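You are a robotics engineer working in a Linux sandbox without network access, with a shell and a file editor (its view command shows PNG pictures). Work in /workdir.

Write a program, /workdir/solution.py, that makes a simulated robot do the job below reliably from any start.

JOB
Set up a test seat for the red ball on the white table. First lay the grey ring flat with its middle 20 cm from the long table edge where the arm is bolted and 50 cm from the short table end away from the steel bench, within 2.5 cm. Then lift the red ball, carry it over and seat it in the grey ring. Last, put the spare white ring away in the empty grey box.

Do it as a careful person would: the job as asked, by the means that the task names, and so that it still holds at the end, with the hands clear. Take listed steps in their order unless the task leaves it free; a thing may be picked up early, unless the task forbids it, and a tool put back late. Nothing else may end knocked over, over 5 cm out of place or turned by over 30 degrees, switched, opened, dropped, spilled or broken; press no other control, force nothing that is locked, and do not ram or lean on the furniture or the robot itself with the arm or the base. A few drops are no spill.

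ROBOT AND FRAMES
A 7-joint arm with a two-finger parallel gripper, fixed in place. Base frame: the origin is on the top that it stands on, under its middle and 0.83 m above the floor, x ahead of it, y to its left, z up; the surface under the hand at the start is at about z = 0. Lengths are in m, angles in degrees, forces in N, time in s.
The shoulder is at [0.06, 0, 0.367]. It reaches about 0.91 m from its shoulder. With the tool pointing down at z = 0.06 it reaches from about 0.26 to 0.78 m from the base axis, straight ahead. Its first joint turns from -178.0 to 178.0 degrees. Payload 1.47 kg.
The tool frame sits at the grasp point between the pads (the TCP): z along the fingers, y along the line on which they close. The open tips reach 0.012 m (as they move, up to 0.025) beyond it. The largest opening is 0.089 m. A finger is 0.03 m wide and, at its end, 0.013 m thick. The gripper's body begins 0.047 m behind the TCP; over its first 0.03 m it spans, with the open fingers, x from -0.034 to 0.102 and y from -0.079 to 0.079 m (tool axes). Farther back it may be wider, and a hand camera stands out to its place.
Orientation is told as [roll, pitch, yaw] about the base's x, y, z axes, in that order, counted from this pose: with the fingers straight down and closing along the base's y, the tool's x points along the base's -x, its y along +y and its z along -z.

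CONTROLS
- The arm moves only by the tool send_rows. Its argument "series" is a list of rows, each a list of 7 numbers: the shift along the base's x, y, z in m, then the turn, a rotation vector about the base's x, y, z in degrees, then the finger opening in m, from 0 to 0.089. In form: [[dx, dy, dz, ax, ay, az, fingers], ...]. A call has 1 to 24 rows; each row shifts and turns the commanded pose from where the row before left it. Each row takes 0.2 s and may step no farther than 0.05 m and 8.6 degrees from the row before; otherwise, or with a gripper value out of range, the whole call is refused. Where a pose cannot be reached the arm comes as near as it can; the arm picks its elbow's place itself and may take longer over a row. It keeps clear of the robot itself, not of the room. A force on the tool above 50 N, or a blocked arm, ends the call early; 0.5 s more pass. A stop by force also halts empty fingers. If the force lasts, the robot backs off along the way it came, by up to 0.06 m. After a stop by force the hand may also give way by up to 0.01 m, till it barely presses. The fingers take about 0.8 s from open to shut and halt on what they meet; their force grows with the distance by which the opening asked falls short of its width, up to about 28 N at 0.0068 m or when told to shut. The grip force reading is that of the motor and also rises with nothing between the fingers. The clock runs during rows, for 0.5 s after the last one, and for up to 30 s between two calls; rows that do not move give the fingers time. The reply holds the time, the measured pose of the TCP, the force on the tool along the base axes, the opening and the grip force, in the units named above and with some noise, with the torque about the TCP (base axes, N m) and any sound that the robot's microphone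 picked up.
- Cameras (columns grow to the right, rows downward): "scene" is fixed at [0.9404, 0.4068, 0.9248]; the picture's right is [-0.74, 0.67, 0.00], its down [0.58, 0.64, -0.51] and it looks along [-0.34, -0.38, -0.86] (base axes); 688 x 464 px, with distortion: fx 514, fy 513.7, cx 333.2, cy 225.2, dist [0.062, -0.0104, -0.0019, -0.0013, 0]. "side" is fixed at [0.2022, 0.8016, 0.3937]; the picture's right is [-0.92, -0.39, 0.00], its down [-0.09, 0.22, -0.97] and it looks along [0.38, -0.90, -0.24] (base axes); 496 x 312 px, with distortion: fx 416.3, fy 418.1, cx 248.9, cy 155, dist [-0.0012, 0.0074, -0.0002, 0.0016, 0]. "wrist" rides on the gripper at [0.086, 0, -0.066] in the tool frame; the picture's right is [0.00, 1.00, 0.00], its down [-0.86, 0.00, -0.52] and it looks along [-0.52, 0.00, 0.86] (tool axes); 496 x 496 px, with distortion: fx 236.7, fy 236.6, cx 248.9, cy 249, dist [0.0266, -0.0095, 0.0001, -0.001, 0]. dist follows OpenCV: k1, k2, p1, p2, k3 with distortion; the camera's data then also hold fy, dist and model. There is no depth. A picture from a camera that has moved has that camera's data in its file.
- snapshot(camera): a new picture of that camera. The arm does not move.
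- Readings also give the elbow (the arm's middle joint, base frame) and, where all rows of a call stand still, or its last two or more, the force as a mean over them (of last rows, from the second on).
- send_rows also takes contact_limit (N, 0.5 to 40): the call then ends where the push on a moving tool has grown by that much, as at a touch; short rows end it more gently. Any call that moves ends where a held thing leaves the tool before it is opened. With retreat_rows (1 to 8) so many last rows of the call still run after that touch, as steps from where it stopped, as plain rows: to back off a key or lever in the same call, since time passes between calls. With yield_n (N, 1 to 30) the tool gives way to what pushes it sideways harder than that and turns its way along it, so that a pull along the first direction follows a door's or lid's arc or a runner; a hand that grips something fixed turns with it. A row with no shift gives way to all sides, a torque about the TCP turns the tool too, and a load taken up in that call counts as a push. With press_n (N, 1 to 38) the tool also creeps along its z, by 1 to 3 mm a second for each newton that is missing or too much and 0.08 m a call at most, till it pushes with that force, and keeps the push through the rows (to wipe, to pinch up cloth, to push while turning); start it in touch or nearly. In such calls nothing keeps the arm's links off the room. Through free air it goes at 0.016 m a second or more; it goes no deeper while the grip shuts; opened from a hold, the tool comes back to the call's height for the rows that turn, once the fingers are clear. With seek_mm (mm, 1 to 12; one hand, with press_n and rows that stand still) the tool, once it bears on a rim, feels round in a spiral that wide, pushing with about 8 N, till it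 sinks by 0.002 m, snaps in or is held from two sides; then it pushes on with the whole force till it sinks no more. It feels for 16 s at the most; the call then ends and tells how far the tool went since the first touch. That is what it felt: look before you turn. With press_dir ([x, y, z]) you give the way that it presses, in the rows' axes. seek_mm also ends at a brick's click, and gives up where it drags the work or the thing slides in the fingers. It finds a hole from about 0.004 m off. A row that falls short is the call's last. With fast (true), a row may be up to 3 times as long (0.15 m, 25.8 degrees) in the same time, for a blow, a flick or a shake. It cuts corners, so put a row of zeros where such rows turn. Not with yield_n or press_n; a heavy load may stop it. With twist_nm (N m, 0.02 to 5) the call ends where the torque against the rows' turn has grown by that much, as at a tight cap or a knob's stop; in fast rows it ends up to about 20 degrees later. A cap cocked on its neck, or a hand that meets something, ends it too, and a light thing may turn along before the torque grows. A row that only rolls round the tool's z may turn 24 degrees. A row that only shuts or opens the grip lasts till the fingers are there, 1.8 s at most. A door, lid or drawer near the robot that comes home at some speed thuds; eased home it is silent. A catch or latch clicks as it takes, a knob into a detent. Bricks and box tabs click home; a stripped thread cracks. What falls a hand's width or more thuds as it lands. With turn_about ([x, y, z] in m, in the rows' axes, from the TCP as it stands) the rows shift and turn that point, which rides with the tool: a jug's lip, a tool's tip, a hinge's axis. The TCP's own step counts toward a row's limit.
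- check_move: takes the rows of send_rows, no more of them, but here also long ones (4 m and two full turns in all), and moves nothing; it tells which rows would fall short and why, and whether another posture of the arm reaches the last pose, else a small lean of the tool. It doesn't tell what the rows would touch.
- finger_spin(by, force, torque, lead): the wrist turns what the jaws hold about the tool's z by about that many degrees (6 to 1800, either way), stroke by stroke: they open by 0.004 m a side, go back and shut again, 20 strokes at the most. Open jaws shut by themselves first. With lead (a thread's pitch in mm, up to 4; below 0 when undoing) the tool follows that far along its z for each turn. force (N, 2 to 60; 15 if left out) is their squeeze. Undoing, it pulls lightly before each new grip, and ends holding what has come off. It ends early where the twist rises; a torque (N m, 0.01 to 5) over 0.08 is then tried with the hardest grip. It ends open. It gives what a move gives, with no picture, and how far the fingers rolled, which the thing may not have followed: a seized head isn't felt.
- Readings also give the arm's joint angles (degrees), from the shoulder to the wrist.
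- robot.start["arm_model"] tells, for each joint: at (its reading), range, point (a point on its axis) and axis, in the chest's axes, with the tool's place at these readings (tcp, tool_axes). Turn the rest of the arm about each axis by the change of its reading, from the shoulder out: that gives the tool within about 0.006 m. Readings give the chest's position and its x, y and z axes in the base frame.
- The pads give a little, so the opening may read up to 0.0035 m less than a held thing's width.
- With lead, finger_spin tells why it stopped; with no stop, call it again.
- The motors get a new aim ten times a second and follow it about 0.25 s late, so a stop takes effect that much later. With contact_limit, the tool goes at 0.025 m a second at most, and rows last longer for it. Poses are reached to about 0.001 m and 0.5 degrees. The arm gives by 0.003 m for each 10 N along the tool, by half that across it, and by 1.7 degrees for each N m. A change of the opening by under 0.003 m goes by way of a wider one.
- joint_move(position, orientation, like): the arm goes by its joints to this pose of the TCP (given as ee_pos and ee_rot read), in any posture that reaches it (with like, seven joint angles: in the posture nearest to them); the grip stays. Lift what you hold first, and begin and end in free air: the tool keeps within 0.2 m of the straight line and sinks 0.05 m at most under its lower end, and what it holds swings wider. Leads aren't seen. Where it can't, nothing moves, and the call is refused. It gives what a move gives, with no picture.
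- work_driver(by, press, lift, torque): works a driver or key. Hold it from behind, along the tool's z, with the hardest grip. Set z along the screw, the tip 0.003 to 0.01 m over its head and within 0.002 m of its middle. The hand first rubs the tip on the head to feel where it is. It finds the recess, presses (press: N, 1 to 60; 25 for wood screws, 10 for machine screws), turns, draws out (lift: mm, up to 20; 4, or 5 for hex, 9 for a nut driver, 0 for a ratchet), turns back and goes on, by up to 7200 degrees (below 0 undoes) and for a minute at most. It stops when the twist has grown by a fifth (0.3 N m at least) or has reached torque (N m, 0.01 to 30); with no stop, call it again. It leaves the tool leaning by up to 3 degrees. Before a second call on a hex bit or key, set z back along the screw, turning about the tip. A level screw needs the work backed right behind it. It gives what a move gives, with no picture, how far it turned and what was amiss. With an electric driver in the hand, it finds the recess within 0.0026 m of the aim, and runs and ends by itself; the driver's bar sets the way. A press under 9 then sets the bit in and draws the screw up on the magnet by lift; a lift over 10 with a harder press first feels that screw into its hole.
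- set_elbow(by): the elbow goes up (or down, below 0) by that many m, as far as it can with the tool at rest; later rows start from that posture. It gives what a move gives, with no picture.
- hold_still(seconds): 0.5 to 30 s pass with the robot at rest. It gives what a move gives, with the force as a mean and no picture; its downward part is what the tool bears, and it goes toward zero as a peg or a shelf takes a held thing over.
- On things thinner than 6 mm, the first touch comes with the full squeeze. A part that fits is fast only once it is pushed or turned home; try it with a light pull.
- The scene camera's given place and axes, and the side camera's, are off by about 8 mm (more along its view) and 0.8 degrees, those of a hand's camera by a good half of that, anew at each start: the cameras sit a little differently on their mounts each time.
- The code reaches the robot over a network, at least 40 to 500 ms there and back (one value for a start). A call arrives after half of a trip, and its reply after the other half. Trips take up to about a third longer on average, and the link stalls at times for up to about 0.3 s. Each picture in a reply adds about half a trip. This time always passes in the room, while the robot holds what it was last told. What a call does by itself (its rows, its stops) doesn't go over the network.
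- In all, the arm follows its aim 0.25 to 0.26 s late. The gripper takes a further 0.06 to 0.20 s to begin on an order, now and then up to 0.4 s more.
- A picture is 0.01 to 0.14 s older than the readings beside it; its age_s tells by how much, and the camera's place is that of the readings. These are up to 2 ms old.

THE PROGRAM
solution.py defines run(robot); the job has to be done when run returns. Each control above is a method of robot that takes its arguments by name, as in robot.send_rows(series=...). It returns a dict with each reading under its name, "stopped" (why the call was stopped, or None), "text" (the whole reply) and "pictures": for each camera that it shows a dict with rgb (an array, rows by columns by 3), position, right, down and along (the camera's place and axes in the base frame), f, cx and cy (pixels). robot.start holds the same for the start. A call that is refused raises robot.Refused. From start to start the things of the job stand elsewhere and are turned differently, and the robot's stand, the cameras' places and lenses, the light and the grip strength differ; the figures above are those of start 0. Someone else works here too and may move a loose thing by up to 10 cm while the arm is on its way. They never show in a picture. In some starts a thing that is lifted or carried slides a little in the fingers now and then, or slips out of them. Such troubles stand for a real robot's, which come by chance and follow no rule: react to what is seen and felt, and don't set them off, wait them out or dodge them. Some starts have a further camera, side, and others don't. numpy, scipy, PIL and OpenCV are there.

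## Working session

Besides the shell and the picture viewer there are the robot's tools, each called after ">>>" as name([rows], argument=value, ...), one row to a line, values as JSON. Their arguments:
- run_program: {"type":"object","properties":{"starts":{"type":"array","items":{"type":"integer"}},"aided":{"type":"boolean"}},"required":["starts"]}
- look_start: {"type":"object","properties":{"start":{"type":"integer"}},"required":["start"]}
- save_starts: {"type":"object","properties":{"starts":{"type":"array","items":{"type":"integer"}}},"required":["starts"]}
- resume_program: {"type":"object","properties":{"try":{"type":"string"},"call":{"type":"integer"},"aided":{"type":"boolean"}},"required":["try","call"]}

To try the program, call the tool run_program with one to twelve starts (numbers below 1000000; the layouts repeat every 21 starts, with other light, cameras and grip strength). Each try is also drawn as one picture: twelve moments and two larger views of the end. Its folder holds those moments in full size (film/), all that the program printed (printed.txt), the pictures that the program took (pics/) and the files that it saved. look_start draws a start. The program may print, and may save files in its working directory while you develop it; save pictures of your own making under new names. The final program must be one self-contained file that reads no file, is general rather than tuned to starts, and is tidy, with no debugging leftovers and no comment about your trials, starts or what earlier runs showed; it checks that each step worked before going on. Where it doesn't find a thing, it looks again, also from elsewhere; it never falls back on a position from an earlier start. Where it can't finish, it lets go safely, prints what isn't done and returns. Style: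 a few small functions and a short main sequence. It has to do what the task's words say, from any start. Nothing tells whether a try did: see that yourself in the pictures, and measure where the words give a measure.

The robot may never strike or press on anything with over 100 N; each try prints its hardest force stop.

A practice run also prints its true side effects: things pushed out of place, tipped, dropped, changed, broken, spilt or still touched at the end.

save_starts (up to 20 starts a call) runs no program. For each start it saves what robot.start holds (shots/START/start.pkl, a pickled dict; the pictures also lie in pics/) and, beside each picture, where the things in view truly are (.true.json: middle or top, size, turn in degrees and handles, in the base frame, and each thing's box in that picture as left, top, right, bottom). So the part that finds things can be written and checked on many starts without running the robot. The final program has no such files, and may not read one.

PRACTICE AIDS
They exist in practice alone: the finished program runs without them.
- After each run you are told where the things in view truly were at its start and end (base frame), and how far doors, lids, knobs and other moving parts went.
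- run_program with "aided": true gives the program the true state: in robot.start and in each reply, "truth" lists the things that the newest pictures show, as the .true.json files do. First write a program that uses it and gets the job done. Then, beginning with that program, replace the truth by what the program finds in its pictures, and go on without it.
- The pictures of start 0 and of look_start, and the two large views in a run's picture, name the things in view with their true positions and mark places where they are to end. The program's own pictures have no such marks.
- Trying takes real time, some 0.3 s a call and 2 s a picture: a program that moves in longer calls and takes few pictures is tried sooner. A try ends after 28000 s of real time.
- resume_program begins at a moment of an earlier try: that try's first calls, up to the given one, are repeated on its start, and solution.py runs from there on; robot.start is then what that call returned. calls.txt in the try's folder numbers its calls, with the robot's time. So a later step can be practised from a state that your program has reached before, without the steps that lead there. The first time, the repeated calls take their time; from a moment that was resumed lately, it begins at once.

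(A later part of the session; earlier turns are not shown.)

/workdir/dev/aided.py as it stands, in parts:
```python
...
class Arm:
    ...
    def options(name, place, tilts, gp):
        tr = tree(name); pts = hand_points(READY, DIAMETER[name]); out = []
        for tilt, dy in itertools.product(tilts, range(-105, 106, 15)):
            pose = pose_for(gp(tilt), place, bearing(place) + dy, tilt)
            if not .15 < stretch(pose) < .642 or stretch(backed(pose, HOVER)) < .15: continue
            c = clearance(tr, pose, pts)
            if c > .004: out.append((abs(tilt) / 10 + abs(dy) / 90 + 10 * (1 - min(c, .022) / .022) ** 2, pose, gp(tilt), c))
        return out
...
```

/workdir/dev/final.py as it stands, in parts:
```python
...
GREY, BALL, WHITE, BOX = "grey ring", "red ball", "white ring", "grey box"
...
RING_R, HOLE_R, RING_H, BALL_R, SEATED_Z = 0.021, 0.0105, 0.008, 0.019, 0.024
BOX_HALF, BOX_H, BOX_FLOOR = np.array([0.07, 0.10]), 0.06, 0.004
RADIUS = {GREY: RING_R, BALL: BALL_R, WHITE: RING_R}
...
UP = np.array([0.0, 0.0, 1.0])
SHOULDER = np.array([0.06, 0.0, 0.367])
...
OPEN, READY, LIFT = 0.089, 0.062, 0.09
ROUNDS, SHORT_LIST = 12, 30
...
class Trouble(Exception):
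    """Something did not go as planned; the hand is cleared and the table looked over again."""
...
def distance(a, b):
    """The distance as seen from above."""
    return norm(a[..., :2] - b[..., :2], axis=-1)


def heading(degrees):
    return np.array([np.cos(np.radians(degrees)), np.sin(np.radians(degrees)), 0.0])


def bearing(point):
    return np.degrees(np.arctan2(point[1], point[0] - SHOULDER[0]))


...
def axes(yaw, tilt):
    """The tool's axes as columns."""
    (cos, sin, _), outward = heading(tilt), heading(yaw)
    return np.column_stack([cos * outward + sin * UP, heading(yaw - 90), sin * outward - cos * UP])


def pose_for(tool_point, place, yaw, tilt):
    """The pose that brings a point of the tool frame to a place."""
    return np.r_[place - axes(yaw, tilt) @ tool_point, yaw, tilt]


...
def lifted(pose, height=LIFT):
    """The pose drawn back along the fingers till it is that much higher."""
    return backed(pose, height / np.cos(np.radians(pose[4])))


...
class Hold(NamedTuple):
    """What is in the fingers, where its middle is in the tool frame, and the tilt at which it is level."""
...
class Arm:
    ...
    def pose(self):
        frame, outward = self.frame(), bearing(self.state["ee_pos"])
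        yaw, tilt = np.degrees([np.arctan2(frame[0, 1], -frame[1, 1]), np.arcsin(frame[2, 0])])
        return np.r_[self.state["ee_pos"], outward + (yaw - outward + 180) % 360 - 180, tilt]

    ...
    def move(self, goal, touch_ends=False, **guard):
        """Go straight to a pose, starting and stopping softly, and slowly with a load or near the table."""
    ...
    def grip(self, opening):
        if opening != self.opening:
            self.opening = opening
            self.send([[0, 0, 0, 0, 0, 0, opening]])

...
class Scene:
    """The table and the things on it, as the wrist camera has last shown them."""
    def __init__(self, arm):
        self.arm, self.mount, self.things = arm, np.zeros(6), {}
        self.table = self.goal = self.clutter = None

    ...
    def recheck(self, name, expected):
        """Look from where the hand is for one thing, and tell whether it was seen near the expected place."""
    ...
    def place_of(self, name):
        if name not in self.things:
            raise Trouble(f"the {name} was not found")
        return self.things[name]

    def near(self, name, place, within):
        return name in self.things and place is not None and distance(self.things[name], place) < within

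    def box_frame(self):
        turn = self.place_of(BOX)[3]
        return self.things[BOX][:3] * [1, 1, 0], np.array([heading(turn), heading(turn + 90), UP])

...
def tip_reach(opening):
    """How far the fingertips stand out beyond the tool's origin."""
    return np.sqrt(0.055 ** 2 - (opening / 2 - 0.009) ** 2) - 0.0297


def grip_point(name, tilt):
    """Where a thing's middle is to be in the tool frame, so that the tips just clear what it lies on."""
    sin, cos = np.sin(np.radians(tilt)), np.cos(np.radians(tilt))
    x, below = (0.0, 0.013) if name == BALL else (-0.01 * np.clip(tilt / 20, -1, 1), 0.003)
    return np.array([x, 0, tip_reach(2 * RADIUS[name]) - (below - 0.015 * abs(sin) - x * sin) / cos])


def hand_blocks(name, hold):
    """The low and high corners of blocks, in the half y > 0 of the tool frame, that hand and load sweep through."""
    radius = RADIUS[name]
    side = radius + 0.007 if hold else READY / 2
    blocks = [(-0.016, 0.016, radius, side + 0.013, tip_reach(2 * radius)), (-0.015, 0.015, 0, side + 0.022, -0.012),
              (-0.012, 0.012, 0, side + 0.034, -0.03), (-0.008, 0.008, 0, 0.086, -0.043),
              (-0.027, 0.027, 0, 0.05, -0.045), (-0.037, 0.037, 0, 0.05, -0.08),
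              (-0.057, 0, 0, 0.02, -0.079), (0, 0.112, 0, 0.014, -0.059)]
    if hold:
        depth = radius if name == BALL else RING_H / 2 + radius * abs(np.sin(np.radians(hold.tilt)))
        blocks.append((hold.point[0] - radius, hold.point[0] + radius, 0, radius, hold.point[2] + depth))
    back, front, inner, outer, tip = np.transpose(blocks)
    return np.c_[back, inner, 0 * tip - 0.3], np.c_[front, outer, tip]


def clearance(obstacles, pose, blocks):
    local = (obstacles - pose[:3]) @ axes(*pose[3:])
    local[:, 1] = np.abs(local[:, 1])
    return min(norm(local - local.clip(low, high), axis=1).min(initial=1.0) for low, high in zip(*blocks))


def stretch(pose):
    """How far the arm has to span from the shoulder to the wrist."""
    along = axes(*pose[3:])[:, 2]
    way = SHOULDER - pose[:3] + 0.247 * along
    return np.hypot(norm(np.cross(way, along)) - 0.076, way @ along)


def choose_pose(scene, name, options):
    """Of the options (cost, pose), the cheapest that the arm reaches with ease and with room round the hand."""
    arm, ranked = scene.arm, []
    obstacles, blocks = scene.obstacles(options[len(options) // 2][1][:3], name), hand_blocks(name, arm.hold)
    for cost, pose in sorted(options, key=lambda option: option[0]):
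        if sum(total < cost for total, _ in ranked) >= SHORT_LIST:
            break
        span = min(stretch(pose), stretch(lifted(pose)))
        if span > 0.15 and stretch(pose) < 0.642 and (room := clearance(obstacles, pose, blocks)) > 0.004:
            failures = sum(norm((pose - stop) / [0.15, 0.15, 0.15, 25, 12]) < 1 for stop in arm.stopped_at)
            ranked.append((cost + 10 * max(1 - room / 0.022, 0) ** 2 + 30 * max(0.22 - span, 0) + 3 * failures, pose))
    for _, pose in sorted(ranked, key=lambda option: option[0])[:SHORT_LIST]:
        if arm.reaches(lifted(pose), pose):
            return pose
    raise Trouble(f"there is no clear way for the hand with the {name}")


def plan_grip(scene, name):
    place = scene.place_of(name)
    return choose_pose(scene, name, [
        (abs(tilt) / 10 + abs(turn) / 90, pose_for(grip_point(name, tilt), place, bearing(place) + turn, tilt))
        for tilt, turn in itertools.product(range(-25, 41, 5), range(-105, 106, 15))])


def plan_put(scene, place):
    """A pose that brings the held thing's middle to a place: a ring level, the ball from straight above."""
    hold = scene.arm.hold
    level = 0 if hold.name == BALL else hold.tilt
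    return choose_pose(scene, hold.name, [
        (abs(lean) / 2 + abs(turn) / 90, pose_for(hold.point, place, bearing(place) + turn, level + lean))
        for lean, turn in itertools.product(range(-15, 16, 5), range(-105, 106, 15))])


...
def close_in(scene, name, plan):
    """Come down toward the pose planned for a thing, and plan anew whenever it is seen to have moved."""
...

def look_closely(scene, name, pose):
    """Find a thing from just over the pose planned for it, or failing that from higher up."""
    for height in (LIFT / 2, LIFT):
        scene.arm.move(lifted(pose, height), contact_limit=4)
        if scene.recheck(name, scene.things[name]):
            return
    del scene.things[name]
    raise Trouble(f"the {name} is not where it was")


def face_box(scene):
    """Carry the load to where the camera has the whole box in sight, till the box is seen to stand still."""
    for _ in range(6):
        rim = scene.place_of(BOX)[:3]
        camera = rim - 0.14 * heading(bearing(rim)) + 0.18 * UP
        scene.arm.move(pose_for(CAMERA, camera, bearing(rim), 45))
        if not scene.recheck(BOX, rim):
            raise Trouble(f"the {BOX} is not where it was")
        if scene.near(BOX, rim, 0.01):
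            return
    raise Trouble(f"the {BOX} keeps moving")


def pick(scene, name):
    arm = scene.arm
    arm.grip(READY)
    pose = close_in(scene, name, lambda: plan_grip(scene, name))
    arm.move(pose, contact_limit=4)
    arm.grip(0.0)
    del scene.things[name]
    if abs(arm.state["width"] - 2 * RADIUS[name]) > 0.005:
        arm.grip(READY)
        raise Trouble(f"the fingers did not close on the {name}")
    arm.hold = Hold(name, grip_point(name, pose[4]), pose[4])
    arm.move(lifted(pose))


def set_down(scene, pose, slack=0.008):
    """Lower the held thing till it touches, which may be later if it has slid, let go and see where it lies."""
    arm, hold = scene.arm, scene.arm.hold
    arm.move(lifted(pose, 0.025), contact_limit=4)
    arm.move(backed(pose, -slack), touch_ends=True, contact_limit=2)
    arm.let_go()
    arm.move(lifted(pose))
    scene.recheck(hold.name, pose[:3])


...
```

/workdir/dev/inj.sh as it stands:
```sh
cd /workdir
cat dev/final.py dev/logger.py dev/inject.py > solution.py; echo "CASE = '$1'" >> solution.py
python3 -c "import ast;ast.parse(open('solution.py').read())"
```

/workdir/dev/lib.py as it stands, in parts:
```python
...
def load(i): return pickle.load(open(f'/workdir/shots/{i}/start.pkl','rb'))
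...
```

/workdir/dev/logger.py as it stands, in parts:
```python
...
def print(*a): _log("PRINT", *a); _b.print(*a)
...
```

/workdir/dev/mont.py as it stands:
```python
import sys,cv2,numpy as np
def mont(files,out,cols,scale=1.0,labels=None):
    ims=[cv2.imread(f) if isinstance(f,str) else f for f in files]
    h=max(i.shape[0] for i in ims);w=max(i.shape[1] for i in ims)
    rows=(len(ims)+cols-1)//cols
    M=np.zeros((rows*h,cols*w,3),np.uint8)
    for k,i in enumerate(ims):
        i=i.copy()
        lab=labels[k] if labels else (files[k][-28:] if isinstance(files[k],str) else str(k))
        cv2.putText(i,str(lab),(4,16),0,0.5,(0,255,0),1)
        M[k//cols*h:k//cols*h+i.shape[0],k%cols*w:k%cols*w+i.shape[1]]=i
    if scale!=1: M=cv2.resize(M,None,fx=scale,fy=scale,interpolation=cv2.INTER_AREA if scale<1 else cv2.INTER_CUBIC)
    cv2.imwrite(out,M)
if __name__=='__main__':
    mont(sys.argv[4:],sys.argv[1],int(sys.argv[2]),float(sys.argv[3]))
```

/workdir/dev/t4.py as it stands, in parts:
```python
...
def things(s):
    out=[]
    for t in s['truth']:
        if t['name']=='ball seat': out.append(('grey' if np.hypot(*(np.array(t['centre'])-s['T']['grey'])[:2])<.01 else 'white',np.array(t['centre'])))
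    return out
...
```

```bash
cd /workdir && grep -n -B16 -A2 -m2 "^PRINT Looking" runs/014_start20/log.txt | sed -E 's/array//g; s/ +/ /g' | cut -c1-200 | head -40; ls runs/014_start20/pics/*.png | tr '\n' ' ' | sed 's#runs/014_start20/pics/##g'
```

```text
116-FIND_RINGS {'white ring': ([ 0.7775, -0.0771, 0.004 ])} cpu 0.7
117-GRIP 0.089 w0.0887 f0.1 cpu 0.0
118-MOVE t162.2 [ 0.392 -0. 0.329 -0.029 20. ] err [ 0.6 -1.3 -1.3 -0.1 0.2] {} None F[0.2, 0.0, 0.9] w0.0887 J[-12 -45 12 160 12 44 -10] [] cpu 0.0
119-FIND_RINGS {} cpu 0.6
120-REVIEW {'grey box': ([ 0.875 , -0.0851, 0.06 , 174. ]), 'grey ring': ([ 0.5497, -0.0418, 0.004 ]), 'red ball': ([ 0.5485, -0.0423, 0.024 ]), 'white ring': ([ 0.7775, -0.0771, 0.004 ])} cpu 3.7
121-GRIP 0.062 w0.0621 f0.0 cpu 0.0
122-CHOOSE_POSE white ring [ 0.7781 -0.0772 0.0262 -6.1354 5. ] stretch 0.633 room 0.009 cpu 0.3
123-MOVE t168.7 [ 0.77 -0.076 0.116 -6.135 5. ] err [-1.1 0.1 0.8 0. -0.1] {} None F[0.8, -1.0, -0.6] w0.0621 J[-11 61 9 59 -9 55 4] [] cpu 0.0
124-FIND_RINGS {} cpu 0.3
125-RECHECK white ring False [ 0.7775 -0.0771 0.004 ] cpu 0.4
126-MOVE t171.7 [ 0.774 -0.077 0.071 -6.135 5. ] err [-0.1 0.3 0.4 0. 0. ] {'contact_limit': 4} None F[0.6, 0.6, 0.1] w0.0621 J[-10 68 8 55 -9 53 4] [] cpu 0.0
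127-FIND_RINGS {} cpu 0.1
128-RECHECK white ring False [ 0.7775 -0.0771 0.004 ] cpu 0.2
129-MOVE t174.4 [ 0.77 -0.076 0.116 -6.135 5. ] err [-0.1 -0.2 -1.2 0. -0.3] {'contact_limit': 4} None F[-0.2, -0.3, -0.6] w0.0621 J[-11 62 8 58 -9 56 4] [] cpu 0.0
130-FIND_RINGS {} cpu 0.3
131-RECHECK white ring False [ 0.7775 -0.0771 0.004 ] cpu 0.4
132:PRINT Looking again, because the white ring is not where it was.
133-GRIP 0.089 w0.0887 f0.0 cpu 0.0
134-MOVE t178.6 [ 0.76 -0.001 0.319 -0.029 31. ] err [-0.1 0.7 -0.5 -0.1 0. ] {} None F[0.0, -0.3, -0.8] w0.0887 J[-12 27 14 96 -11 28 7] [] cpu 0.0
135-FIND_RINGS {'white ring': ([ 0.7774, -0.0773, 0.004 ])} cpu 0.8
136-GRIP 0.089 w0.0887 f0.1 cpu 0.0
137-MOVE t185.8 [ 0.392 -0. 0.329 -0.029 20. ] err [-1.4 -0.2 0.5 0. 0.3] {} None F[0.6, 0.0, 0.2] w0.0887 J[-12 -45 11 160 12 45 -9] [] cpu 0.0
138-FIND_RINGS {} cpu 0.8
139-REVIEW {'grey box': ([ 0.8748, -0.0854, 0.06 , 174. ]), 'grey ring': ([ 0.5497, -0.0418, 0.004 ]), 'red ball': ([ 0.5484, -0.0421, 0.024 ]), 'white ring': ([ 0.7774, -0.0773, 0.004 ])} cpu 4.4
140-GRIP 0.062 w0.062 f0.0 cpu 0.0
141-CHOOSE_POSE white ring [ 0.778 -0.0773 0.0262 -6.1472 5. ] stretch 0.633 room 0.009 cpu 0.5
142-MOVE t193.0 [ 0.77 -0.076 0.116 -6.147 5. ] err [ 0.8 -0.4 0.4 0.1 -0.2] {} None F[0.7, 0.4, -0.3] w0.062 J[-11 62 8 58 -9 56 4] [] cpu 0.0
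143-FIND_RINGS {} cpu 0.3
144-RECHECK white ring False [ 0.7774 -0.0773 0.004 ] cpu 0.4
145-MOVE t196.0 [ 0.774 -0.077 0.071 -6.147 5. ] err [ 0.1 0.4 -0.1 0. 0.1] {'contact_limit': 4} None F[-0.7, 0.5, -0.3] w0.062 J[-10 68 8 55 -9 52 4] [] cpu 0.0
146-FIND_RINGS {} cpu 0.1
147-RECHECK white ring False [ 0.7774 -0.0773 0.004 ] cpu 0.2
148-MOVE t198.8 [ 0.77 -0.076 0.116 -6.147 5. ] err [-0.2 0.1 -0.2 0.1 0.4] {'contact_limit': 4} None F[0.1, -0.5, 0.1] w0.062 J[-11 61 8 60 -8 54 4] [] cpu 0.0
149-FIND_RINGS {} cpu 0.2
150-RECHECK white ring False [ 0.7774 -0.0773 0.004 ] cpu 0.3
151:PRINT Looking again, because the white ring is not where it was.
152-GRIP 0.089 w0.0888 f0.1 cpu 0.0
153-MOVE t202.9 [ 0.76 -0.001 0.319 -0.029 31. ] err [ 0.4 -0.3 0.3 -0.5 0. ] {} None F[-0.1, -0.8, -0.4] w0.0888 J[-11 27 13 95 -11 28 8] [] cpu 0.0
000_scene.png 000_side.png 000_wrist.png 002_wrist.png 005_wrist.png 007_wrist.png 011_wrist.png 015_wrist.png 018_wrist.png 021_wrist.png 026_wrist.png 028_wrist.png 033_wrist.png 036_wrist.png 038_wrist.png 046_wrist.png 052_wrist.png 056_wrist.png 059_wrist.png 063_wrist.png 066_wrist.png 073_wrist.png 076_wrist.png 082_wrist.png 085_wrist.png 088_wrist.png 092_wrist.png 095_wrist.png 107_wrist.png 110_wrist.png 113_wrist.png 117_wrist.png 120_wrist.png 122_wrist.png 125_wrist.png 128_wrist.png 132_wrist.png 135_wrist.png 137_wrist.png 140_wrist.png 143_wrist.png 147_wrist.png 149_wrist.png 152_wrist.png 155_wrist.png 157_wrist.png 162_wrist.png 164_wrist.png 166_wrist.png 170_wrist.png 172_wrist.png 177_wrist.png 179_wrist.png 181_wrist.png 184_wrist.png 187_wrist.png 191_wrist.png 193_wrist.png 195_wrist.png 199_wrist.png 201_wrist.png 205_wrist.png 208_wrist.png 210_wrist.png 213_wrist.png 215_wrist.png 220_wrist.png 222_wrist.png 224_wrist.png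 227_wrist.png 229_wrist.png 234_wrist.png 236_wrist.png 238_wrist.png 
```

```bash
cd /workdir && python3 - <<'E'
import sys; sys.path.insert(0,'dev')
from mont import mont
mont([f'runs/014_start20/pics/{n}_wrist.png' for n in (110,113,120,122,125,128)],'/tmp/m.png',3,0.8,['110','113','120','122','125','128'])
E
cat runs/014_start20/pics/122_wrist.json
```

```text
{"position": [0.8517, -0.0867, 0.1875], "right": [-0.106, -0.9943, -0.003], "down": [-0.8907, 0.0936, 0.4449], "along": [-0.4421, 0.0498, -0.8956], "f": 236.7, "cx": 248.9, "cy": 249.0, "fy": 236.6, "dist": [0.0266, -0.0095, 0.0001, -0.001, 0], "model": "radial", "age_s": 0.015}
```

View /tmp/m.png

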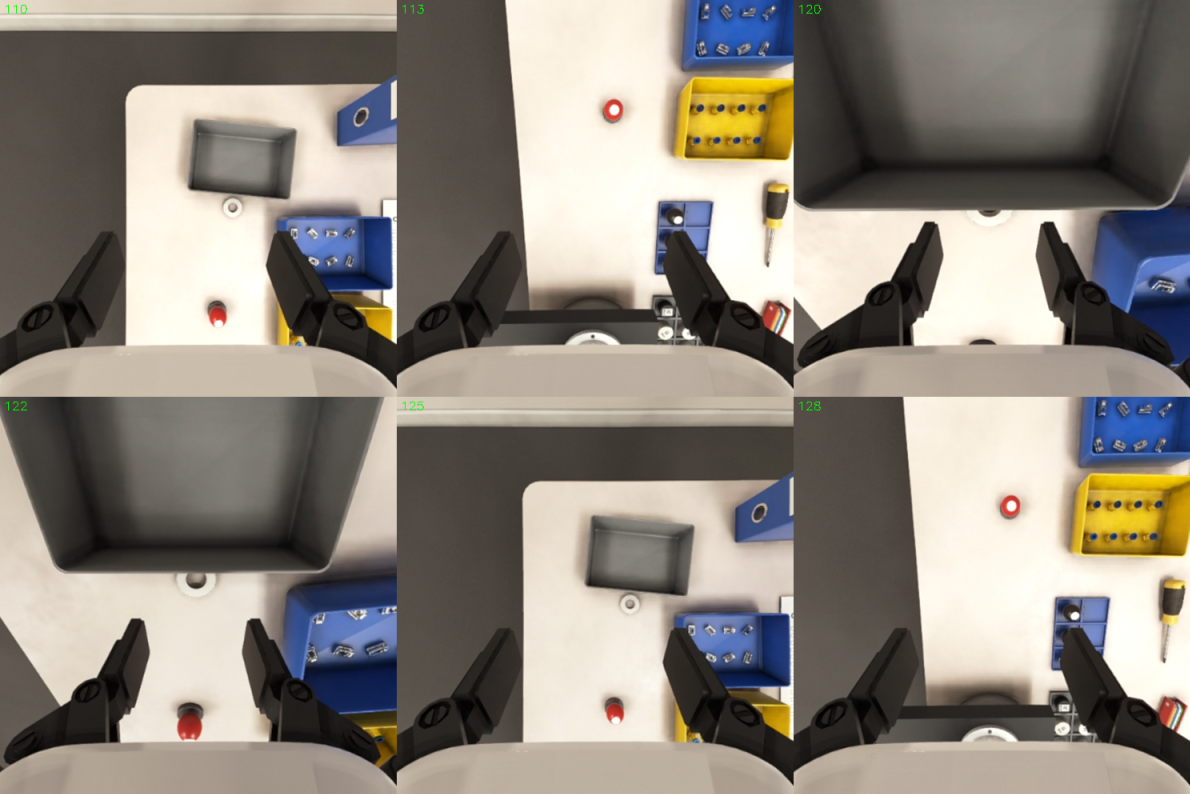

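```bash
cd /workdir && python3 - <<'E'
s=open('dev/final.py').read()
old=s[s.index("def look_closely("):s.index("def face_box(")]
new='''def look_closely(scene, name, pose):
    """Look for a thing from over its pose. If a review has found it again where it was missed, it is only hidden."""
    for height in (LIFT / 2, LIFT):
        scene.arm.move(lifted(pose, height), contact_limit=4)
        if scene.recheck(name, scene.things[name]):
            return
    if not any(scene.near(name, place, 0.004) for place in scene.missed):
        scene.missed.append(scene.things.pop(name))
        raise Trouble(f"the {name} is not to be seen where it was")


'''
s=s.replace(old,new)
s=s.replace("self.arm, self.mount, self.things = arm, np.zeros(6), {}","self.arm, self.mount, self.things, self.missed = arm, np.zeros(6), {}, []")
open('dev/final.py','w').write(s)
E
sh dev/inj.sh by_wall
```

```text
(no output)
```

>>> run_program(starts=[20,16,17], aided=true)

```text
start 20: the program ran to its end; ended at 221 s after 116 calls; force stops 0; side effects: none; picture: runs/015_start20/film.png
truly, at the start (base frame, m): ball seat middle [0.501, 0.139, 0.004], turned 144.0 degrees; front strip of the white table top [0.32, 0.03, 0.0], turned 180.0 degrees; test ball middle [0.263, 0.047, 0.019], turned -103.0 degrees; grey ball seat top [0.501, 0.139, 0.005], turned 144.0 degrees; ball seat middle [0.621, -0.068, 0.004], turned -162.0 degrees; spare box top [0.871, -0.084, 0.004], turned 174.0 degrees; hose fitting middle [0.49, -0.21, 0.016], turned -157.0 degrees; test ball middle [0.33, -0.18, 0.023], turned 180.0 degrees; hose fitting middle [0.55, -0.21, 0.016], turned 180.0 degrees; hose fitting middle [0.49, -0.25, 0.016], turned -111.0 degrees; parts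 box middle [0.52, -0.27, 0.03], turned 179.0 degrees; hose fitting middle [0.55, -0.25, 0.016], turned -134.0 degrees; test ball middle [0.27, -0.18, 0.023], turned 180.0 degrees; hose fitting middle [0.49, -0.29, 0.016], turned -65.0 degrees; hose fitting middle [0.55, -0.29, 0.016], turned -88.0 degrees; ball tray middle [0.27, -0.21, 0.005], turned 180.0 degrees
truly, at the end (base frame, m): ball seat middle [0.546, -0.037, 0.004], turned 138.0 degrees; front strip of the white table top [0.32, 0.03, 0.0], turned 180.0 degrees; test ball middle [0.546, -0.037, 0.024], turned -119.0 degrees; grey ball seat top [0.546, -0.037, 0.005], turned 138.0 degrees; ball seat middle [0.878, -0.086, 0.008], turned -133.0 degrees; spare box top [0.871, -0.084, 0.004], turned 174.0 degrees; test ball middle [0.33, -0.18, 0.023], turned 180.0 degrees; test ball middle [0.27, -0.18, 0.023], turned 180.0 degrees; hose fitting middle [0.49, -0.21, 0.016], turned -157.0 degrees; test ball middle [0.21, -0.18, 0.023], turned 180.0 degrees; ball tray middle [0.27, -0.21, 0.005], turned 180.0 degrees; hose fitting middle [0.55, -0.21, 0.016], turned 180.0 degrees; hose fitting middle [0.49, -0.25, 0.016], turned -111.0 degrees; parts box middle [0.52, -0.27, 0.03], turned 179.0 degrees; hose fitting middle [0.55, -0.25, 0.016], turned -134.0 degrees; hose fitting middle [0.49, -0.29, 0.016], turned -65.0 degrees
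Looking again, because the grey ring slipped out of the fingers.
INJECT white ring by the wall [ 0.7788 -0.0775  0.    ]
Looking again, because the white ring is not to be seen where it was.
All three steps are done and checked.

start 16: the program ran to its end; ended at 204 s after 102 calls; force stops 0; side effects: none; picture: runs/015_start16/film.png
truly, at the start (base frame, m): ball seat middle [0.399, 0.386, 0.004], turned -24.0 degrees; front strip of the white table top [0.24, 0.212, 0.0], turned -135.0 degrees; test ball middle [0.187, 0.281, 0.019], turned 21.0 degrees; grey ball seat top [0.399, 0.386, 0.005], turned -24.0 degrees; ball seat middle [0.33, 0.435, 0.004], turned -27.0 degrees; spare box top [0.588, 0.47, 0.004], turned 21.0 degrees; test ball middle [0.396, 0.071, 0.023], turned -135.0 degrees; test ball middle [0.354, 0.028, 0.023], turned -135.0 degrees; ball tray middle [0.375, 0.007, 0.005], turned -135.0 degrees; test ball middle [0.311, -0.014, 0.023], turned -135.0 degrees; cross screwdriver middle [0.537, -0.113, 0.015], turned -129.0 degrees; hose fitting middle [0.587, 0.106, 0.016], turned -20.0 degrees; hose fitting middle [0.559, 0.134, 0.016], turned -66.0 degrees; hose fitting middle [0.615, 0.078, 0.016], turned 26.0 degrees; hose fitting middle [0.53, 0.163, 0.016], turned -112.0 degrees; parts box middle [0.594, 0.142, 0.03], turned -136.0 degrees
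truly, at the end (base frame, m): ball seat middle [0.454, 0.327, 0.004], turned -34.0 degrees; front strip of the white table top [0.24, 0.212, 0.0], turned -135.0 degrees; test ball middle [0.454, 0.327, 0.024], turned -4.0 degrees; grey ball seat top [0.454, 0.327, 0.005], turned -34.0 degrees; ball seat middle [0.587, 0.468, 0.008], turned -30.0 degrees; spare box top [0.588, 0.47, 0.004], turned 21.0 degrees; test ball middle [0.396, 0.071, 0.023], turned -135.0 degrees; test ball middle [0.354, 0.028, 0.023], turned -135.0 degrees; hose fitting middle [0.53, 0.163, 0.016], turned -112.0 degrees; test ball middle [0.311, -0.014, 0.023], turned -135.0 degrees; ball tray middle [0.375, 0.007, 0.005], turned -135.0 degrees; hose fitting middle [0.573, 0.205, 0.016], turned -135.0 degrees; hose fitting middle [0.559, 0.134, 0.016], turned -66.0 degrees; parts box middle [0.594, 0.142, 0.03], turned -136.0 degrees; hose fitting middle [0.601, 0.177, 0.016], turned -89.0 degrees; hose fitting middle [0.587, 0.106, 0.016], turned -20.0 degrees
Looking again, because the fingers did not close on the white ring.
All three steps are done and checked.

start 17: the program ran to its end; ended at 237 s after 112 calls; force stops 0; side effects: none; picture: runs/015_start17/film.png
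truly, at the start (base frame, m): ball seat middle [0.655, -0.122, 0.004], turned 90.0 degrees; front strip of the white table top [0.32, -0.02, 0.0], turned 180.0 degrees; test ball middle [0.3, -0.139, 0.019], turned 90.0 degrees; grey ball seat top [0.655, -0.122, 0.005], turned 90.0 degrees; ball seat middle [0.277, 0.01, 0.004], turned -123.0 degrees; spare box top [0.895, -0.099, 0.004], turned 3.0 degrees; test ball middle [0.33, -0.23, 0.023], turned 180.0 degrees; test ball middle [0.27, -0.23, 0.023], turned 180.0 degrees; test ball middle [0.21, -0.23, 0.023], turned 180.0 degrees; ball tray middle [0.27, -0.26, 0.005], turned 180.0 degrees; hose fitting middle [0.49, -0.3, 0.016], turned -111.0 degrees; hose fitting middle [0.49, -0.26, 0.016], turned -157.0 degrees; hose fitting middle [0.49, -0.34, 0.016], turned -65.0 degrees; cross screwdriver middle [0.3, -0.46, 0.015], turned -174.0 degrees; hose fitting middle [0.49, -0.38, 0.016], turned -19.0 degrees; parts box middle [0.52, -0.32, 0.03], turned 179.0 degrees
truly, at the end (base frame, m): ball seat middle [0.551, -0.086, 0.004], turned 123.0 degrees; front strip of the white table top [0.32, -0.02, 0.0], turned 180.0 degrees; test ball middle [0.551, -0.086, 0.024], turned 139.0 degrees; grey ball seat top [0.551, -0.086, 0.005], turned 123.0 degrees; ball seat middle [0.888, -0.067, 0.008], turned -134.0 degrees; spare box top [0.895, -0.099, 0.004], turned 3.0 degrees; test ball middle [0.33, -0.23, 0.023], turned 180.0 degrees; test ball middle [0.27, -0.23, 0.023], turned 180.0 degrees; hose fitting middle [0.49, -0.26, 0.016], turned -157.0 degrees; test ball middle [0.21, -0.23, 0.023], turned 180.0 degrees; ball tray middle [0.27, -0.26, 0.005], turned 180.0 degrees; hose fitting middle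 [0.55, -0.26, 0.016], turned 180.0 degrees; hose fitting middle [0.49, -0.3, 0.016], turned -111.0 degrees; parts box middle [0.52, -0.32, 0.03], turned 179.0 degrees; hose fitting middle [0.55, -0.3, 0.016], turned -134.0 degrees; hose fitting middle [0.49, -0.34, 0.016], turned -65.0 degrees
INJECT white ring by the wall [ 0.7978 -0.0521  0.    ]
Looking again, because there is no clear way for the hand with the white ring.
All three steps are done and checked.
```

```bash
cd /workdir && grep -n -B4 -A6 "^PRINT Looking" runs/015_start17/log.txt | sed -E 's/array//g; s/ +/ /g' | cut -c1-200; sh dev/inj.sh no_put
```

```text
94-GRIP 0.0 w0.042 f27.2 cpu 0.0
95-MOVE t153.9 [ 0.299 0.015 0.118 3.117 -15. ] err [ 1.7 1.9 0.3 0.5 -0.3] {} None F[1.0, 0.1, 0.0] w0.042 J[ -5 -4 9 162 2 38 -1] [] cpu 0.0
96-PRINT INJECT white ring by the wall [ 0.7978 -0.0521 0. ]
97-CHOOSE_POSE white ring None cpu 0.2
98:PRINT Looking again, because there is no clear way for the hand with the white ring.
99-CHOOSE_POSE white ring [ 0.3487 0.0229 0.028 4.5321 -15. ] stretch 0.292 room 0.110 cpu 0.1
100-MOVE t156.5 [ 0.373 0.025 0.118 4.532 -15. ] err [-1.3 -1.2 -0.6 -0.5 0. ] {} None F[0.0, 0.7, 0.3] w0.042 J[ -5 7 9 148 -2 40 2] [] cpu 0.0
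101-FIND_RINGS {} cpu 0.1
102-MOVE t160.6 [ 0.355 0.023 0.053 4.532 -15. ] err [0. 0.7 0.2 0. 0.3] {'contact_limit': 4} None F[0.0, 0.4, -0.8] w0.042 J[ -4 18 7 150 -6 27 4] [] cpu 0.0
103-MOVE t162.6 [ 0.347 0.023 0.02 4.532 -15. ] err [ 2.9 1.2 10. 0. -0.1] {'touch_ends': True, 'contact_limit': 2} stopped in row 4: the force on the tool changed by F[-0.6, -1.0, 0.8] w0.042 J[ -3 2
104-GRIP 0.056 w0.0556 f0.0 cpu 0.0
```

>>> run_program(starts=[3], aided=true)

```text
start 3: the program ran to its end; ended at 72 s after 31 calls; force stops 0; side effects: none; picture: runs/016_start3/film.png
truly, at the start (base frame, m): ball seat middle [0.375, -0.394, 0.004], turned 71.0 degrees; front strip of the white table top [0.177, -0.205, 0.0], turned 135.0 degrees; test ball middle [0.137, -0.27, 0.019], turned -67.0 degrees; grey ball seat top [0.375, -0.394, 0.005], turned 71.0 degrees; ball seat middle [0.096, -0.199, 0.004], turned 43.0 degrees; spare box top [0.486, -0.66, 0.004], turned -43.0 degrees; hose fitting middle [0.042, -0.58, 0.016], turned -64.0 degrees; hose fitting middle [0.071, -0.552, 0.016], turned -110.0 degrees; hose fitting middle [0.099, -0.523, 0.016], turned -156.0 degrees; parts box middle [0.106, -0.559, 0.03], turned 134.0 degrees; cross screwdriver middle [-0.148, -0.502, 0.015], turned 141.0 degrees; hose fitting middle [0.085, -0.622, 0.016], turned -87.0 degrees; hose fitting middle [0.127, -0.495, 0.016], turned 158.0 degrees; hose fitting middle [0.113, -0.594, 0.016], turned -133.0 degrees; test ball middle [0.035, -0.361, 0.023], turned 135.0 degrees; hose fitting middle [0.141, -0.566, 0.016], turned -179.0 degrees
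truly, at the end (base frame, m): ball seat middle [0.376, -0.394, 0.004], turned 71.0 degrees; front strip of the white table top [0.177, -0.205, 0.0], turned 135.0 degrees; test ball middle [0.137, -0.27, 0.019], turned -67.0 degrees; grey ball seat top [0.376, -0.394, 0.005], turned 71.0 degrees; ball seat middle [0.096, -0.199, 0.004], turned 43.0 degrees; spare box top [0.486, -0.66, 0.004], turned -43.0 degrees; hose fitting middle [0.17, -0.537, 0.016], turned 135.0 degrees; slot nut middle [0.247, -0.615, 0.008], turned 158.0 degrees; hose fitting middle [0.127, -0.495, 0.016], turned 158.0 degrees; slot nut middle [0.29, -0.658, 0.008], turned 135.0 degrees; parts box middle [0.486, -0.66, 0.03], turned -43.0 degrees; hose fitting middle [0.141, -0.566, 0.016], turned -179.0 degrees; slot nut middle [0.219, -0.643, 0.008], turned -156.0 degrees; hose fitting middle [0.099, -0.523, 0.016], turned -156.0 degrees; parts box middle [0.106, -0.559, 0.03], turned 134.0 degrees; slot nut middle [0.262, -0.686, 0.008], turned -179.0 degrees
Looking again, because injected no put.
Looking again, because injected no put.
Looking again, because injected no put.
Looking again, because injected no put.
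Looking again, because injected no put.
Looking again, because injected no put.
Looking again, because injected no put.
Looking again, because injected no put.
Looking again, because injected no put.
Looking again, because injected no put.
Looking again, because injected no put.
Looking again, because injected no put.
Not done: the grey ring does not lie at its place; the red ball is not seated in the grey ring; the white ring is not in the grey box
```

```bash
cd /workdir && cat > dev/t20.py <<'E'
import sys, json, glob, types, numpy as np
sys.path.insert(0,'dev')
import final as F
from final import *
boxes=[]
for s in range(21):
    fs=glob.glob(f'shots/{s}/**/*scene.true.json',recursive=True)+glob.glob(f'shots/{s}/**/*side.true.json',recursive=True)+glob.glob(f'shots/{s}/**/*wrist.true.json',recursive=True)
    for f in fs:
        t=json.load(open(f)); t=t if isinstance(t,list) else t.get('things',t)
        b=[x for x in t if x['name']=='spare box']
        if b: boxes.append((s,b[0])); break
print(len(boxes), boxes[0])
class A:
    hold=None; stopped_at=[]
    def reaches(self,*p): return True
for s,b in boxes:
    sc=Scene(A()); sc.clutter=np.zeros((0,3))
    turn=b.get('turn', b.get('turn_deg'))
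    sc.things={BOX:np.r_[b['top'][:2],BOX_H,turn]}
    middle,frame=sc.box_frame(); out=heading(bearing(middle)); side=heading(bearing(middle)+90)
    line=[]
    for gap in (0,0.004,0.01,0.02):
        res=''
        for off in (-0.06,-0.03,0,0.03,0.06):
            for d in np.arange(0.25,0,-0.0005):
                p=middle-d*out+off*side; l=np.abs(frame[:2]@(p-middle))
                if norm(np.maximum(l-BOX_HALF,0))<RING_R+gap: break
            sc.things[WHITE]=p+UP*0.004
            try: pose=plan_grip(sc,WHITE); res+=f'{int(pose[4]):3d}'
            except Trouble: res+='  X'
        line.append(res)
    print(s, f'{distance(middle,SHOULDER):.3f}', ' |'.join(line))
E
python3 dev/t20.py
```

```text
21 (0, {'name': 'spare box', 'top': [0.902, 0.021, 0.004], 'size': [0.126, 0.186], 'yaw': -165.0})AttributeError: 'NoneType' object has no attribute 'radians'

The above exception was the direct cause of the following exception:

Traceback (most recent call last):
  File "/workdir/dev/t20.py", line 20, in <module>
    middle,frame=sc.box_frame(); out=heading(bearing(middle)); side=heading(bearing(middle)+90)
                 ~~~~~~~~~~~~^^
  File "/workdir/dev/final.py", line 490, in box_frame
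    return self.things[BOX][:3] * [1, 1, 0], np.array([heading(turn), heading(turn + 90), UP])
                                                       ~~~~~~~^^^^^^
  File "/workdir/dev/final.py", line 49, in heading
    return np.array([np.cos(np.radians(degrees)), np.sin(np.radians(degrees)), 0.0])
                            ~~~~~~~~~~^^^^^^^^^
TypeError: loop of ufunc does not support argument 0 of type NoneType which has no callable radians method
```

```bash
cd /workdir && sed -i "s/turn=b.get('turn', b.get('turn_deg'))/turn=b['yaw']/" dev/t20.py && python3 dev/t20.py
```

```text
21 (0, {'name': 'spare box', 'top': [0.902, 0.021, 0.004], 'size': [0.126, 0.186], 'yaw': -165.0})
0 0.842   X  X  X  X  X |  X 40 40  X  X | 15 10 10 10  5 | 10 10  5  5  5
1 0.845   X  X  X  0  X |  X  X  5  0 10 |  5  5  0  5  5 |  5  5  5  5  5
2 0.763   X  0  X  X  X |  0  0  0  0  X |  0  5  0  0  0 |  5  5  5  5  5
3 0.786   X  X  0  X  X |  0  0  0  0  0 |  0  0  5  0  0 |  5  5  5  5  5
4 0.813   X  X  X  0  0 |  0  0  0  0  0 |  0  0  0  5  5 |  5  5  5  5  5
5 0.760   X  0  X  X  X |  0  0  0  0  0 |  0  5  0  0  0 |  5  5  5  5  5
6 0.826  25  X  X  X  X |  0  0  X  0  5 |  5  0  0  0  0 |  5  5  5  5  5
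7 0.838   X  X  X  X  X | 40 40  X  X  X | 10 10 10 10 10 |  5  5  5  5 10
8 0.841   X 25  X  X  X |  X  0  0  X  X | 10  5  0  5  5 |  5  5  5  5  5
9 0.864   X  X  X 25  X |  X  X  X  5 15 | 40 40 10  5 10 | 30 15  5  0  5
10 0.820   X  X  X 10 15 |  X  X  0  0  0 | 10  5  5  5  5 | 10  5  5  5  5
11 0.831  40 25  X  X  X |  0  0  X  X  X |  5  5  0 10 40 |  5  5  5  5 15
12 0.824   X  X  0 10  0 |  X  0  0  0  0 |  0  0  5  5  5 |  5  5  0  5  5
13 0.800   0  X  X  X  X |  0  0  0  0  5 |  5  0  0  0  5 |  5  5  5  5  5
14 0.862  10  X  X  X  X | 10 40  X  X  X | 10  5 10 10 10 |  5  5  5  5  5
15 0.818  25  X  X  X  X |  0  0  X  0  0 |  5  0  0  0  0 |  5  5  5  5  5
16 0.707  10  X  X  X  X |  0  0  0  0  0 |  5  0  0  0  0 |  5  5  5  5  5
17 0.841   X  X  X  X  X | 40  X  X  X  X | 15 10 10 10 10 | 10 10  5  5  5
18 0.865   X  X 15  X  X |  X  X  5  X  X |  X 10  5  5 15 | 35  5  0  5 10
19 0.854   X  X  X 10 25 |  X  X  X  5  5 | 40 15 10  5  5 | 20 10  5  5  5
20 0.815   X  X  X  X  X |  X  5  5  5  X |  5  5  5  5  5 |  5  5  0  5  5
```

```bash
cd /workdir && ls runs/014_start20/film | head -20; python3 - <<'E'
import json,glob
from PIL import Image
ims=[]
for s in range(0,21):
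    for f in glob.glob(f'shots/{s}/**/*side.true.json',recursive=True):
        t=json.load(open(f)); t=t if isinstance(t,list) else t.get('things',t)
        for x in t:
            if x['name'] in('spare box',) : 
                k=[k for k in x if 'box' in k]
                print(s,x)
E
```

```text
00_0s.png
01_23s.png
02_43s.png
03_69s.png
04_91s.png
05_113s.png
06_140s.png
07_172s.png
08_210s.png
09_264s.png
10_314s.png
11_363s.png
0 {'name': 'spare box', 'top': [0.902, 0.021, 0.004], 'size': [0.126, 0.186], 'yaw': -165.0}
1 {'name': 'spare box', 'top': [0.889, -0.163, 0.004], 'size': [0.126, 0.186], 'yaw': -83.0}
2 {'name': 'spare box', 'top': [0.547, 0.587, 0.004], 'size': [0.126, 0.186], 'yaw': -132.0}
3 {'name': 'spare box', 'top': [0.486, -0.66, 0.004], 'size': [0.126, 0.186], 'yaw': -43.0}
4 {'name': 'spare box', 'top': [0.66, 0.549, 0.004], 'size': [0.126, 0.186], 'yaw': 136.0}
5 {'name': 'spare box', 'top': [0.632, 0.501, 0.004], 'size': [0.126, 0.186], 'yaw': -126.0}
6 {'name': 'spare box', 'top': [0.727, 0.488, 0.004], 'size': [0.126, 0.186], 'yaw': 119.0}
7 {'name': 'spare box', 'top': [0.879, -0.178, 0.004], 'size': [0.126, 0.186], 'yaw': 164.0}
8 {'name': 'spare box', 'top': [0.524, -0.702, 0.004], 'size': [0.126, 0.186], 'yaw': 12.0}
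9 {'name': 'spare box', 'top': [0.52, -0.731, 0.004], 'size': [0.126, 0.186], 'yaw': 161.0}
10 {'name': 'spare box', 'top': [0.57, -0.642, 0.004], 'size': [0.126, 0.186], 'yaw': -21.0}
11 {'name': 'spare box', 'top': [0.537, -0.681, 0.004], 'size': [0.126, 0.186], 'yaw': -93.0}
12 {'name': 'spare box', 'top': [0.883, -0.045, 0.004], 'size': [0.126, 0.186], 'yaw': -78.0}
13 {'name': 'spare box', 'top': [0.561, -0.624, 0.004], 'size': [0.126, 0.186], 'yaw': 105.0}
14 {'name': 'spare box', 'top': [0.905, -0.172, 0.004], 'size': [0.126, 0.186], 'yaw': 75.0}
15 {'name': 'spare box', 'top': [0.721, 0.482, 0.004], 'size': [0.126, 0.186], 'yaw': -61.0}
16 {'name': 'spare box', 'top': [0.588, 0.47, 0.004], 'size': [0.126, 0.186], 'yaw': 21.0}
17 {'name': 'spare box', 'top': [0.895, -0.099, 0.004], 'size': [0.126, 0.186], 'yaw': 3.0}
18 {'name': 'spare box', 'top': [0.92, -0.089, 0.004], 'size': [0.126, 0.186], 'yaw': -131.0}
19 {'name': 'spare box', 'top': [0.613, -0.651, 0.004], 'size': [0.126, 0.186], 'yaw': -17.0}
20 {'name': 'spare box', 'top': [0.871, -0.084, 0.004], 'size': [0.126, 0.186], 'yaw': 174.0}
```

```bash
cd /workdir && python3 - <<'E'
from PIL import Image
im=Image.open('runs/014_start20/film/10_314s.png'); print(im.size)
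im.resize((im.width*3//2,im.height*3//2),Image.LANCZOS).save('/tmp/m.png')
E
```

```text
(640, 400)
```

View /tmp/m.png

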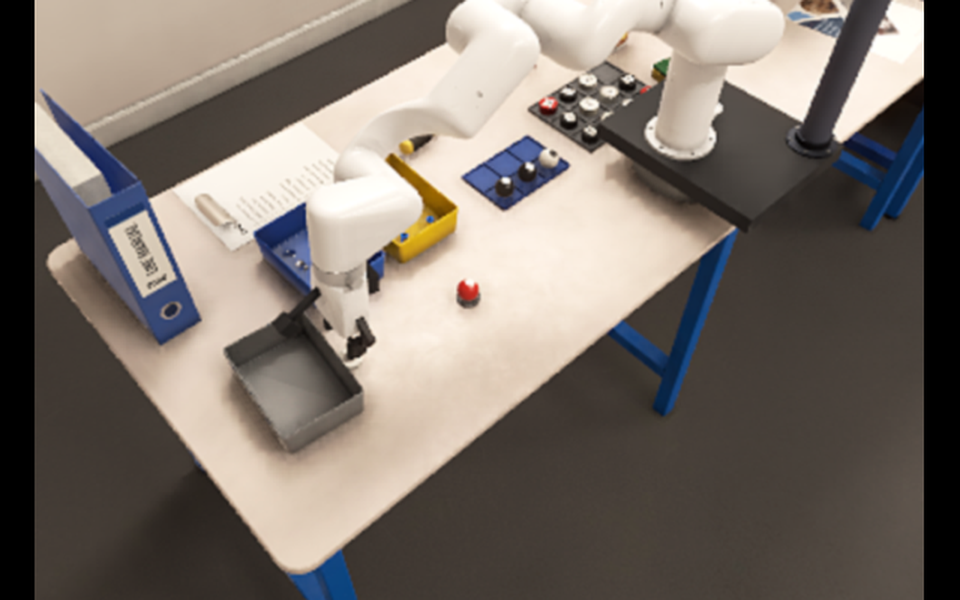

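```bash
cd /workdir && python3 - <<'E'
s=open('dev/final.py').read()
old=s[s.index("def grip_point("):s.index("def hand_blocks(")]
new='''def grip_point(name, tilt, aside):
    """Where a thing's middle is to be in the tool frame, so that the tips just clear what it lies on.

    A ring goes toward the lower corner of tilted pads; `aside` moves it along them, to keep them off a wall.
    """
    sin, cos = np.sin(np.radians(tilt)), np.cos(np.radians(tilt))
    x, below = (aside, 0.013) if name == BALL else (aside - 0.01 * np.clip(tilt / 20, -1, 1), 0.003)
    return np.array([x, 0, tip_reach(2 * RADIUS[name]) - (below - 0.015 * abs(sin) - x * sin) / cos])


'''
s=s.replace(old,new)
old=s[s.index("def plan_grip("):s.index("def plan_put(")]
new='''def plan_grip(scene, name):
    place = scene.place_of(name)
    styles = [(tilt, 0.0) for tilt in range(-25, 41, 5)] + [(tilt, 0.006) for tilt in range(0, 21, 5)]
    return choose_pose(scene, name, [
        (abs(tilt) / 10 + abs(turn) / 90 + 600 * aside,
         pose_for(grip_point(name, tilt, aside), place, bearing(place) + turn, tilt))
        for (tilt, aside), turn in itertools.product(styles, range(-105, 106, 15))])


'''
s=s.replace(old,new)
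old=s[s.index("def pick("):s.index("def set_down(")]
new='''def pick(scene, name):
    arm = scene.arm
    arm.grip(READY)
    pose = close_in(scene, name, lambda: plan_grip(scene, name))
    arm.move(pose, contact_limit=4)
    arm.grip(0.0)
    point = (scene.things.pop(name) - pose[:3]) @ axes(*pose[3:])
    if abs(arm.state["width"] - 2 * RADIUS[name]) > 0.005:
        arm.grip(READY)
        raise Trouble(f"the fingers did not close on the {name}")
    arm.hold = Hold(name, point, pose[4])
    arm.move(lifted(pose))


'''
s=s.replace(old,new)
open('dev/final.py','w').write(s)
E
python3 dev/t20.py
```

```text
21 (0, {'name': 'spare box', 'top': [0.902, 0.021, 0.004], 'size': [0.126, 0.186], 'yaw': -165.0})
0 0.842   X  X 10  X  X | 15 10 10 10  5 | 15 10 10  5  5 | 10 10  5  5  5
1 0.845   X  X  5  0  X | 10  5  0  0 10 |  5  5  0  5  5 |  5  5  5  5  5
2 0.763   0  0  0  0  0 |  0  0  0  0  0 |  0  5  0  0  0 |  5  5  5  5  5
3 0.786   0  0  0  0  0 |  0  0  0  0  0 |  0  0  5  0  0 |  5  5  5  5  5
4 0.813   0  0  0  0  0 |  0  0  0  0  0 |  0  0  0  5  5 |  5  5  5  5  5
5 0.760   0  0  0  0  0 |  0  0  0  0  0 |  0  5  0  0  0 |  5  5  5  5  5
6 0.826  25  0  0  0  0 |  0  0  0  0  0 |  5  0  0  0  0 |  5  5  5  5  5
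7 0.838  10 10  X  X  X | 10 10 10 10 10 | 10 10 10 10 10 |  5  5  5  5 10
8 0.841   X 25  0  X  X |  X  0  0  5 10 | 10  5  0  5  5 |  5  5  5  5  5
9 0.864   X  X  X 25  X |  X  X 10  5 15 | 40 40 10  5 10 | 30 15  5  0  5
10 0.820   X  5  0  0 15 | 10  5  0  0  0 | 10  5  5  5  5 | 10  5  5  5  5
11 0.831   0 25  X  X  X |  0  0  0 10 20 |  5  5  0  5 15 |  5  5  5  5 15
12 0.824   5  0  0  0  0 |  0  0  0  0  0 |  0  0  5  5  5 |  5  5  0  5  5
13 0.800   0  0  0  0  5 |  0  0  0  0  5 |  5  0  0  0  5 |  5  5  5  5  5
14 0.862  10 10  X  X 10 | 10  5 10 10 10 | 10  5  5  5 10 |  5  5  5  5  5
15 0.818  25  0  0  0  0 |  0  0  0  0  0 |  5  0  0  0  0 |  5  5  5  5  5
16 0.707  10  0  0  0  0 |  0  0  0  0  0 |  5  0  0  0  0 |  5  5  5  5  5
17 0.841   X  X  X  X 10 | 15 10 10 10 10 | 10 10 10  5  5 | 10 10  5  5  5
18 0.865   X  X 15  X  X |  X 15  5 10  X |  X 10  5  5 15 | 35  5  0  5 10
19 0.854   X  X 10 10 25 |  X 15 10  5  5 | 40 15 10  5  5 | 20 10  5  5  5
20 0.815   5  5  5  5  5 |  5  5  5  5  5 |  5  5  5  5  5 |  5  5  0  5  5
```

```bash
cd /workdir && python3 - <<'E'
s=open('dev/final.py').read()
old=s[s.index("def choose_pose("):s.index("def plan_put(")]
new='''def choose_pose(scene, name, options):
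    """Of the options (cost, pose), the cheapest that the arm reaches with ease and with room round the hand."""
    arm, ranked = scene.arm, []
    obstacles, blocks = scene.obstacles(options[len(options) // 2][1][:3], name), hand_blocks(name, arm.hold)
    for cost, pose in sorted(options, key=lambda option: option[0]):
        if sum(total < cost for total, _ in ranked) >= SHORT_LIST:
            break
        span = min(stretch(pose), stretch(lifted(pose)))
        if span > 0.15 and stretch(pose) < 0.642 and (room := clearance(obstacles, pose, blocks)) > 0.001:
            failures = sum(norm((pose - stop) / [0.15, 0.15, 0.15, 25, 12]) < 1 for stop in arm.stopped_at)
            ranked.append((cost + 2 * max(0.022 / room - 1, 0) + 30 * max(0.22 - span, 0) + 3 * failures, pose))
    for _, pose in sorted(ranked, key=lambda option: option[0])[:SHORT_LIST]:
        if arm.reaches(lifted(pose), pose):
            return pose
    raise Trouble(f"there is no clear way for the hand with the {name}")


def plan_grip(scene, name):
    place = scene.place_of(name)
    usual = itertools.product(range(-25, 41, 5), range(-105, 106, 15), [0.0])
    by_a_wall = itertools.product(range(0, 21, 5), range(-60, 61, 5), [0.006])
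    return choose_pose(scene, name, [
        (abs(tilt) / 10 + abs(turn) / 90 + 600 * aside,
         pose_for(grip_point(name, tilt, aside), place, bearing(place) + turn, tilt))
        for tilt, turn, aside in (*usual, *by_a_wall)])


'''
s=s.replace(old,new)
open('dev/final.py','w').write(s)
E
time python3 dev/t20.py
```

```text
21 (0, {'name': 'spare box', 'top': [0.902, 0.021, 0.004], 'size': [0.126, 0.186], 'yaw': -165.0})
0 0.842  15 15 10 10 10 | 15 10 10 10  5 | 15 10 10  5  5 | 10 10  5  5  5
1 0.845  10  5  5 10  X | 10  5  0  0 10 |  5  5  0  5  5 |  5  5  5  5  5
2 0.763   0  0  0  0  0 |  0  0  0  5  0 |  0  0  0  0  0 |  5  5  5  5  5
3 0.786   0  0  0  0  0 |  0  0  0  0  0 |  0  0  0  0  0 |  5  5  5  5  5
4 0.813   0  0  0  0  0 |  0  0  0  0  0 |  0  0  0  0  5 |  5  5  5  5  5
5 0.760   0  0  0  0  0 |  0  0  0  5  0 |  0  0  0  0  0 |  5  5  5  5  5
6 0.826  25  0  0  0  0 |  0  0  0  5  0 |  5  0  0  0  0 |  5  5  5  5  5
7 0.838  10 10 10 10 10 | 10 10 10 10 10 | 10 10 10 10 10 |  5  5  5  5 10
8 0.841   X 25  0  5 10 | 15  0  0  5  5 | 10  5  0  5  5 |  5  5  5  5  5
9 0.864   X  X 15 25 15 | 40 20 10  5 15 | 40 20 10  5 10 | 30 15  5  5  5
10 0.820  15  5  0  0 20 | 15  5  0  0  0 | 10  5  0  5  5 | 10  5  5  5  5
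11 0.831   0 25  5 10 20 |  0  0  0 10 20 |  5  5  0  5 15 |  5  5  5  5 15
12 0.824   5  0  0  0 10 |  5  0  0  0  0 |  0  0  5  5  5 |  5  5  5  5  5
13 0.800  10  0  0  0  5 |  0  0  0  0  5 |  5  0  0  0  5 |  5  5  5  5  5
14 0.862  10 10 10 10 10 | 10  5 10 10 10 | 10  5  5  5 10 |  5  5  5  5  5
15 0.818  25  0  0  0  0 |  0  0  0  0  0 |  5  0  0  0  0 |  5  5  5  5  5
16 0.707   5  0  0  0  0 |  0  0  0  0  0 |  5  0  0  0  0 |  5  5  5  5  5
17 0.841  15 10 10 10 10 | 15 10 10 10 10 | 15 10 10  5  5 | 10 10  5  5  5
18 0.865   X 20 15 10 20 |  X 15  5 10 15 | 40 10  5  5 15 | 35  5  5  5 10
19 0.854   X 20 10  5 25 |  X 20 10  5  5 | 40 15 10  5  5 | 20 10  5  5  5
20 0.815   5  5  5  5  5 |  5  5  5  5  5 |  5  5  5  5  5 |  5  5  5  5  5
real	3m57.880s
user	3m53.902s
sys	0m0.726s
```

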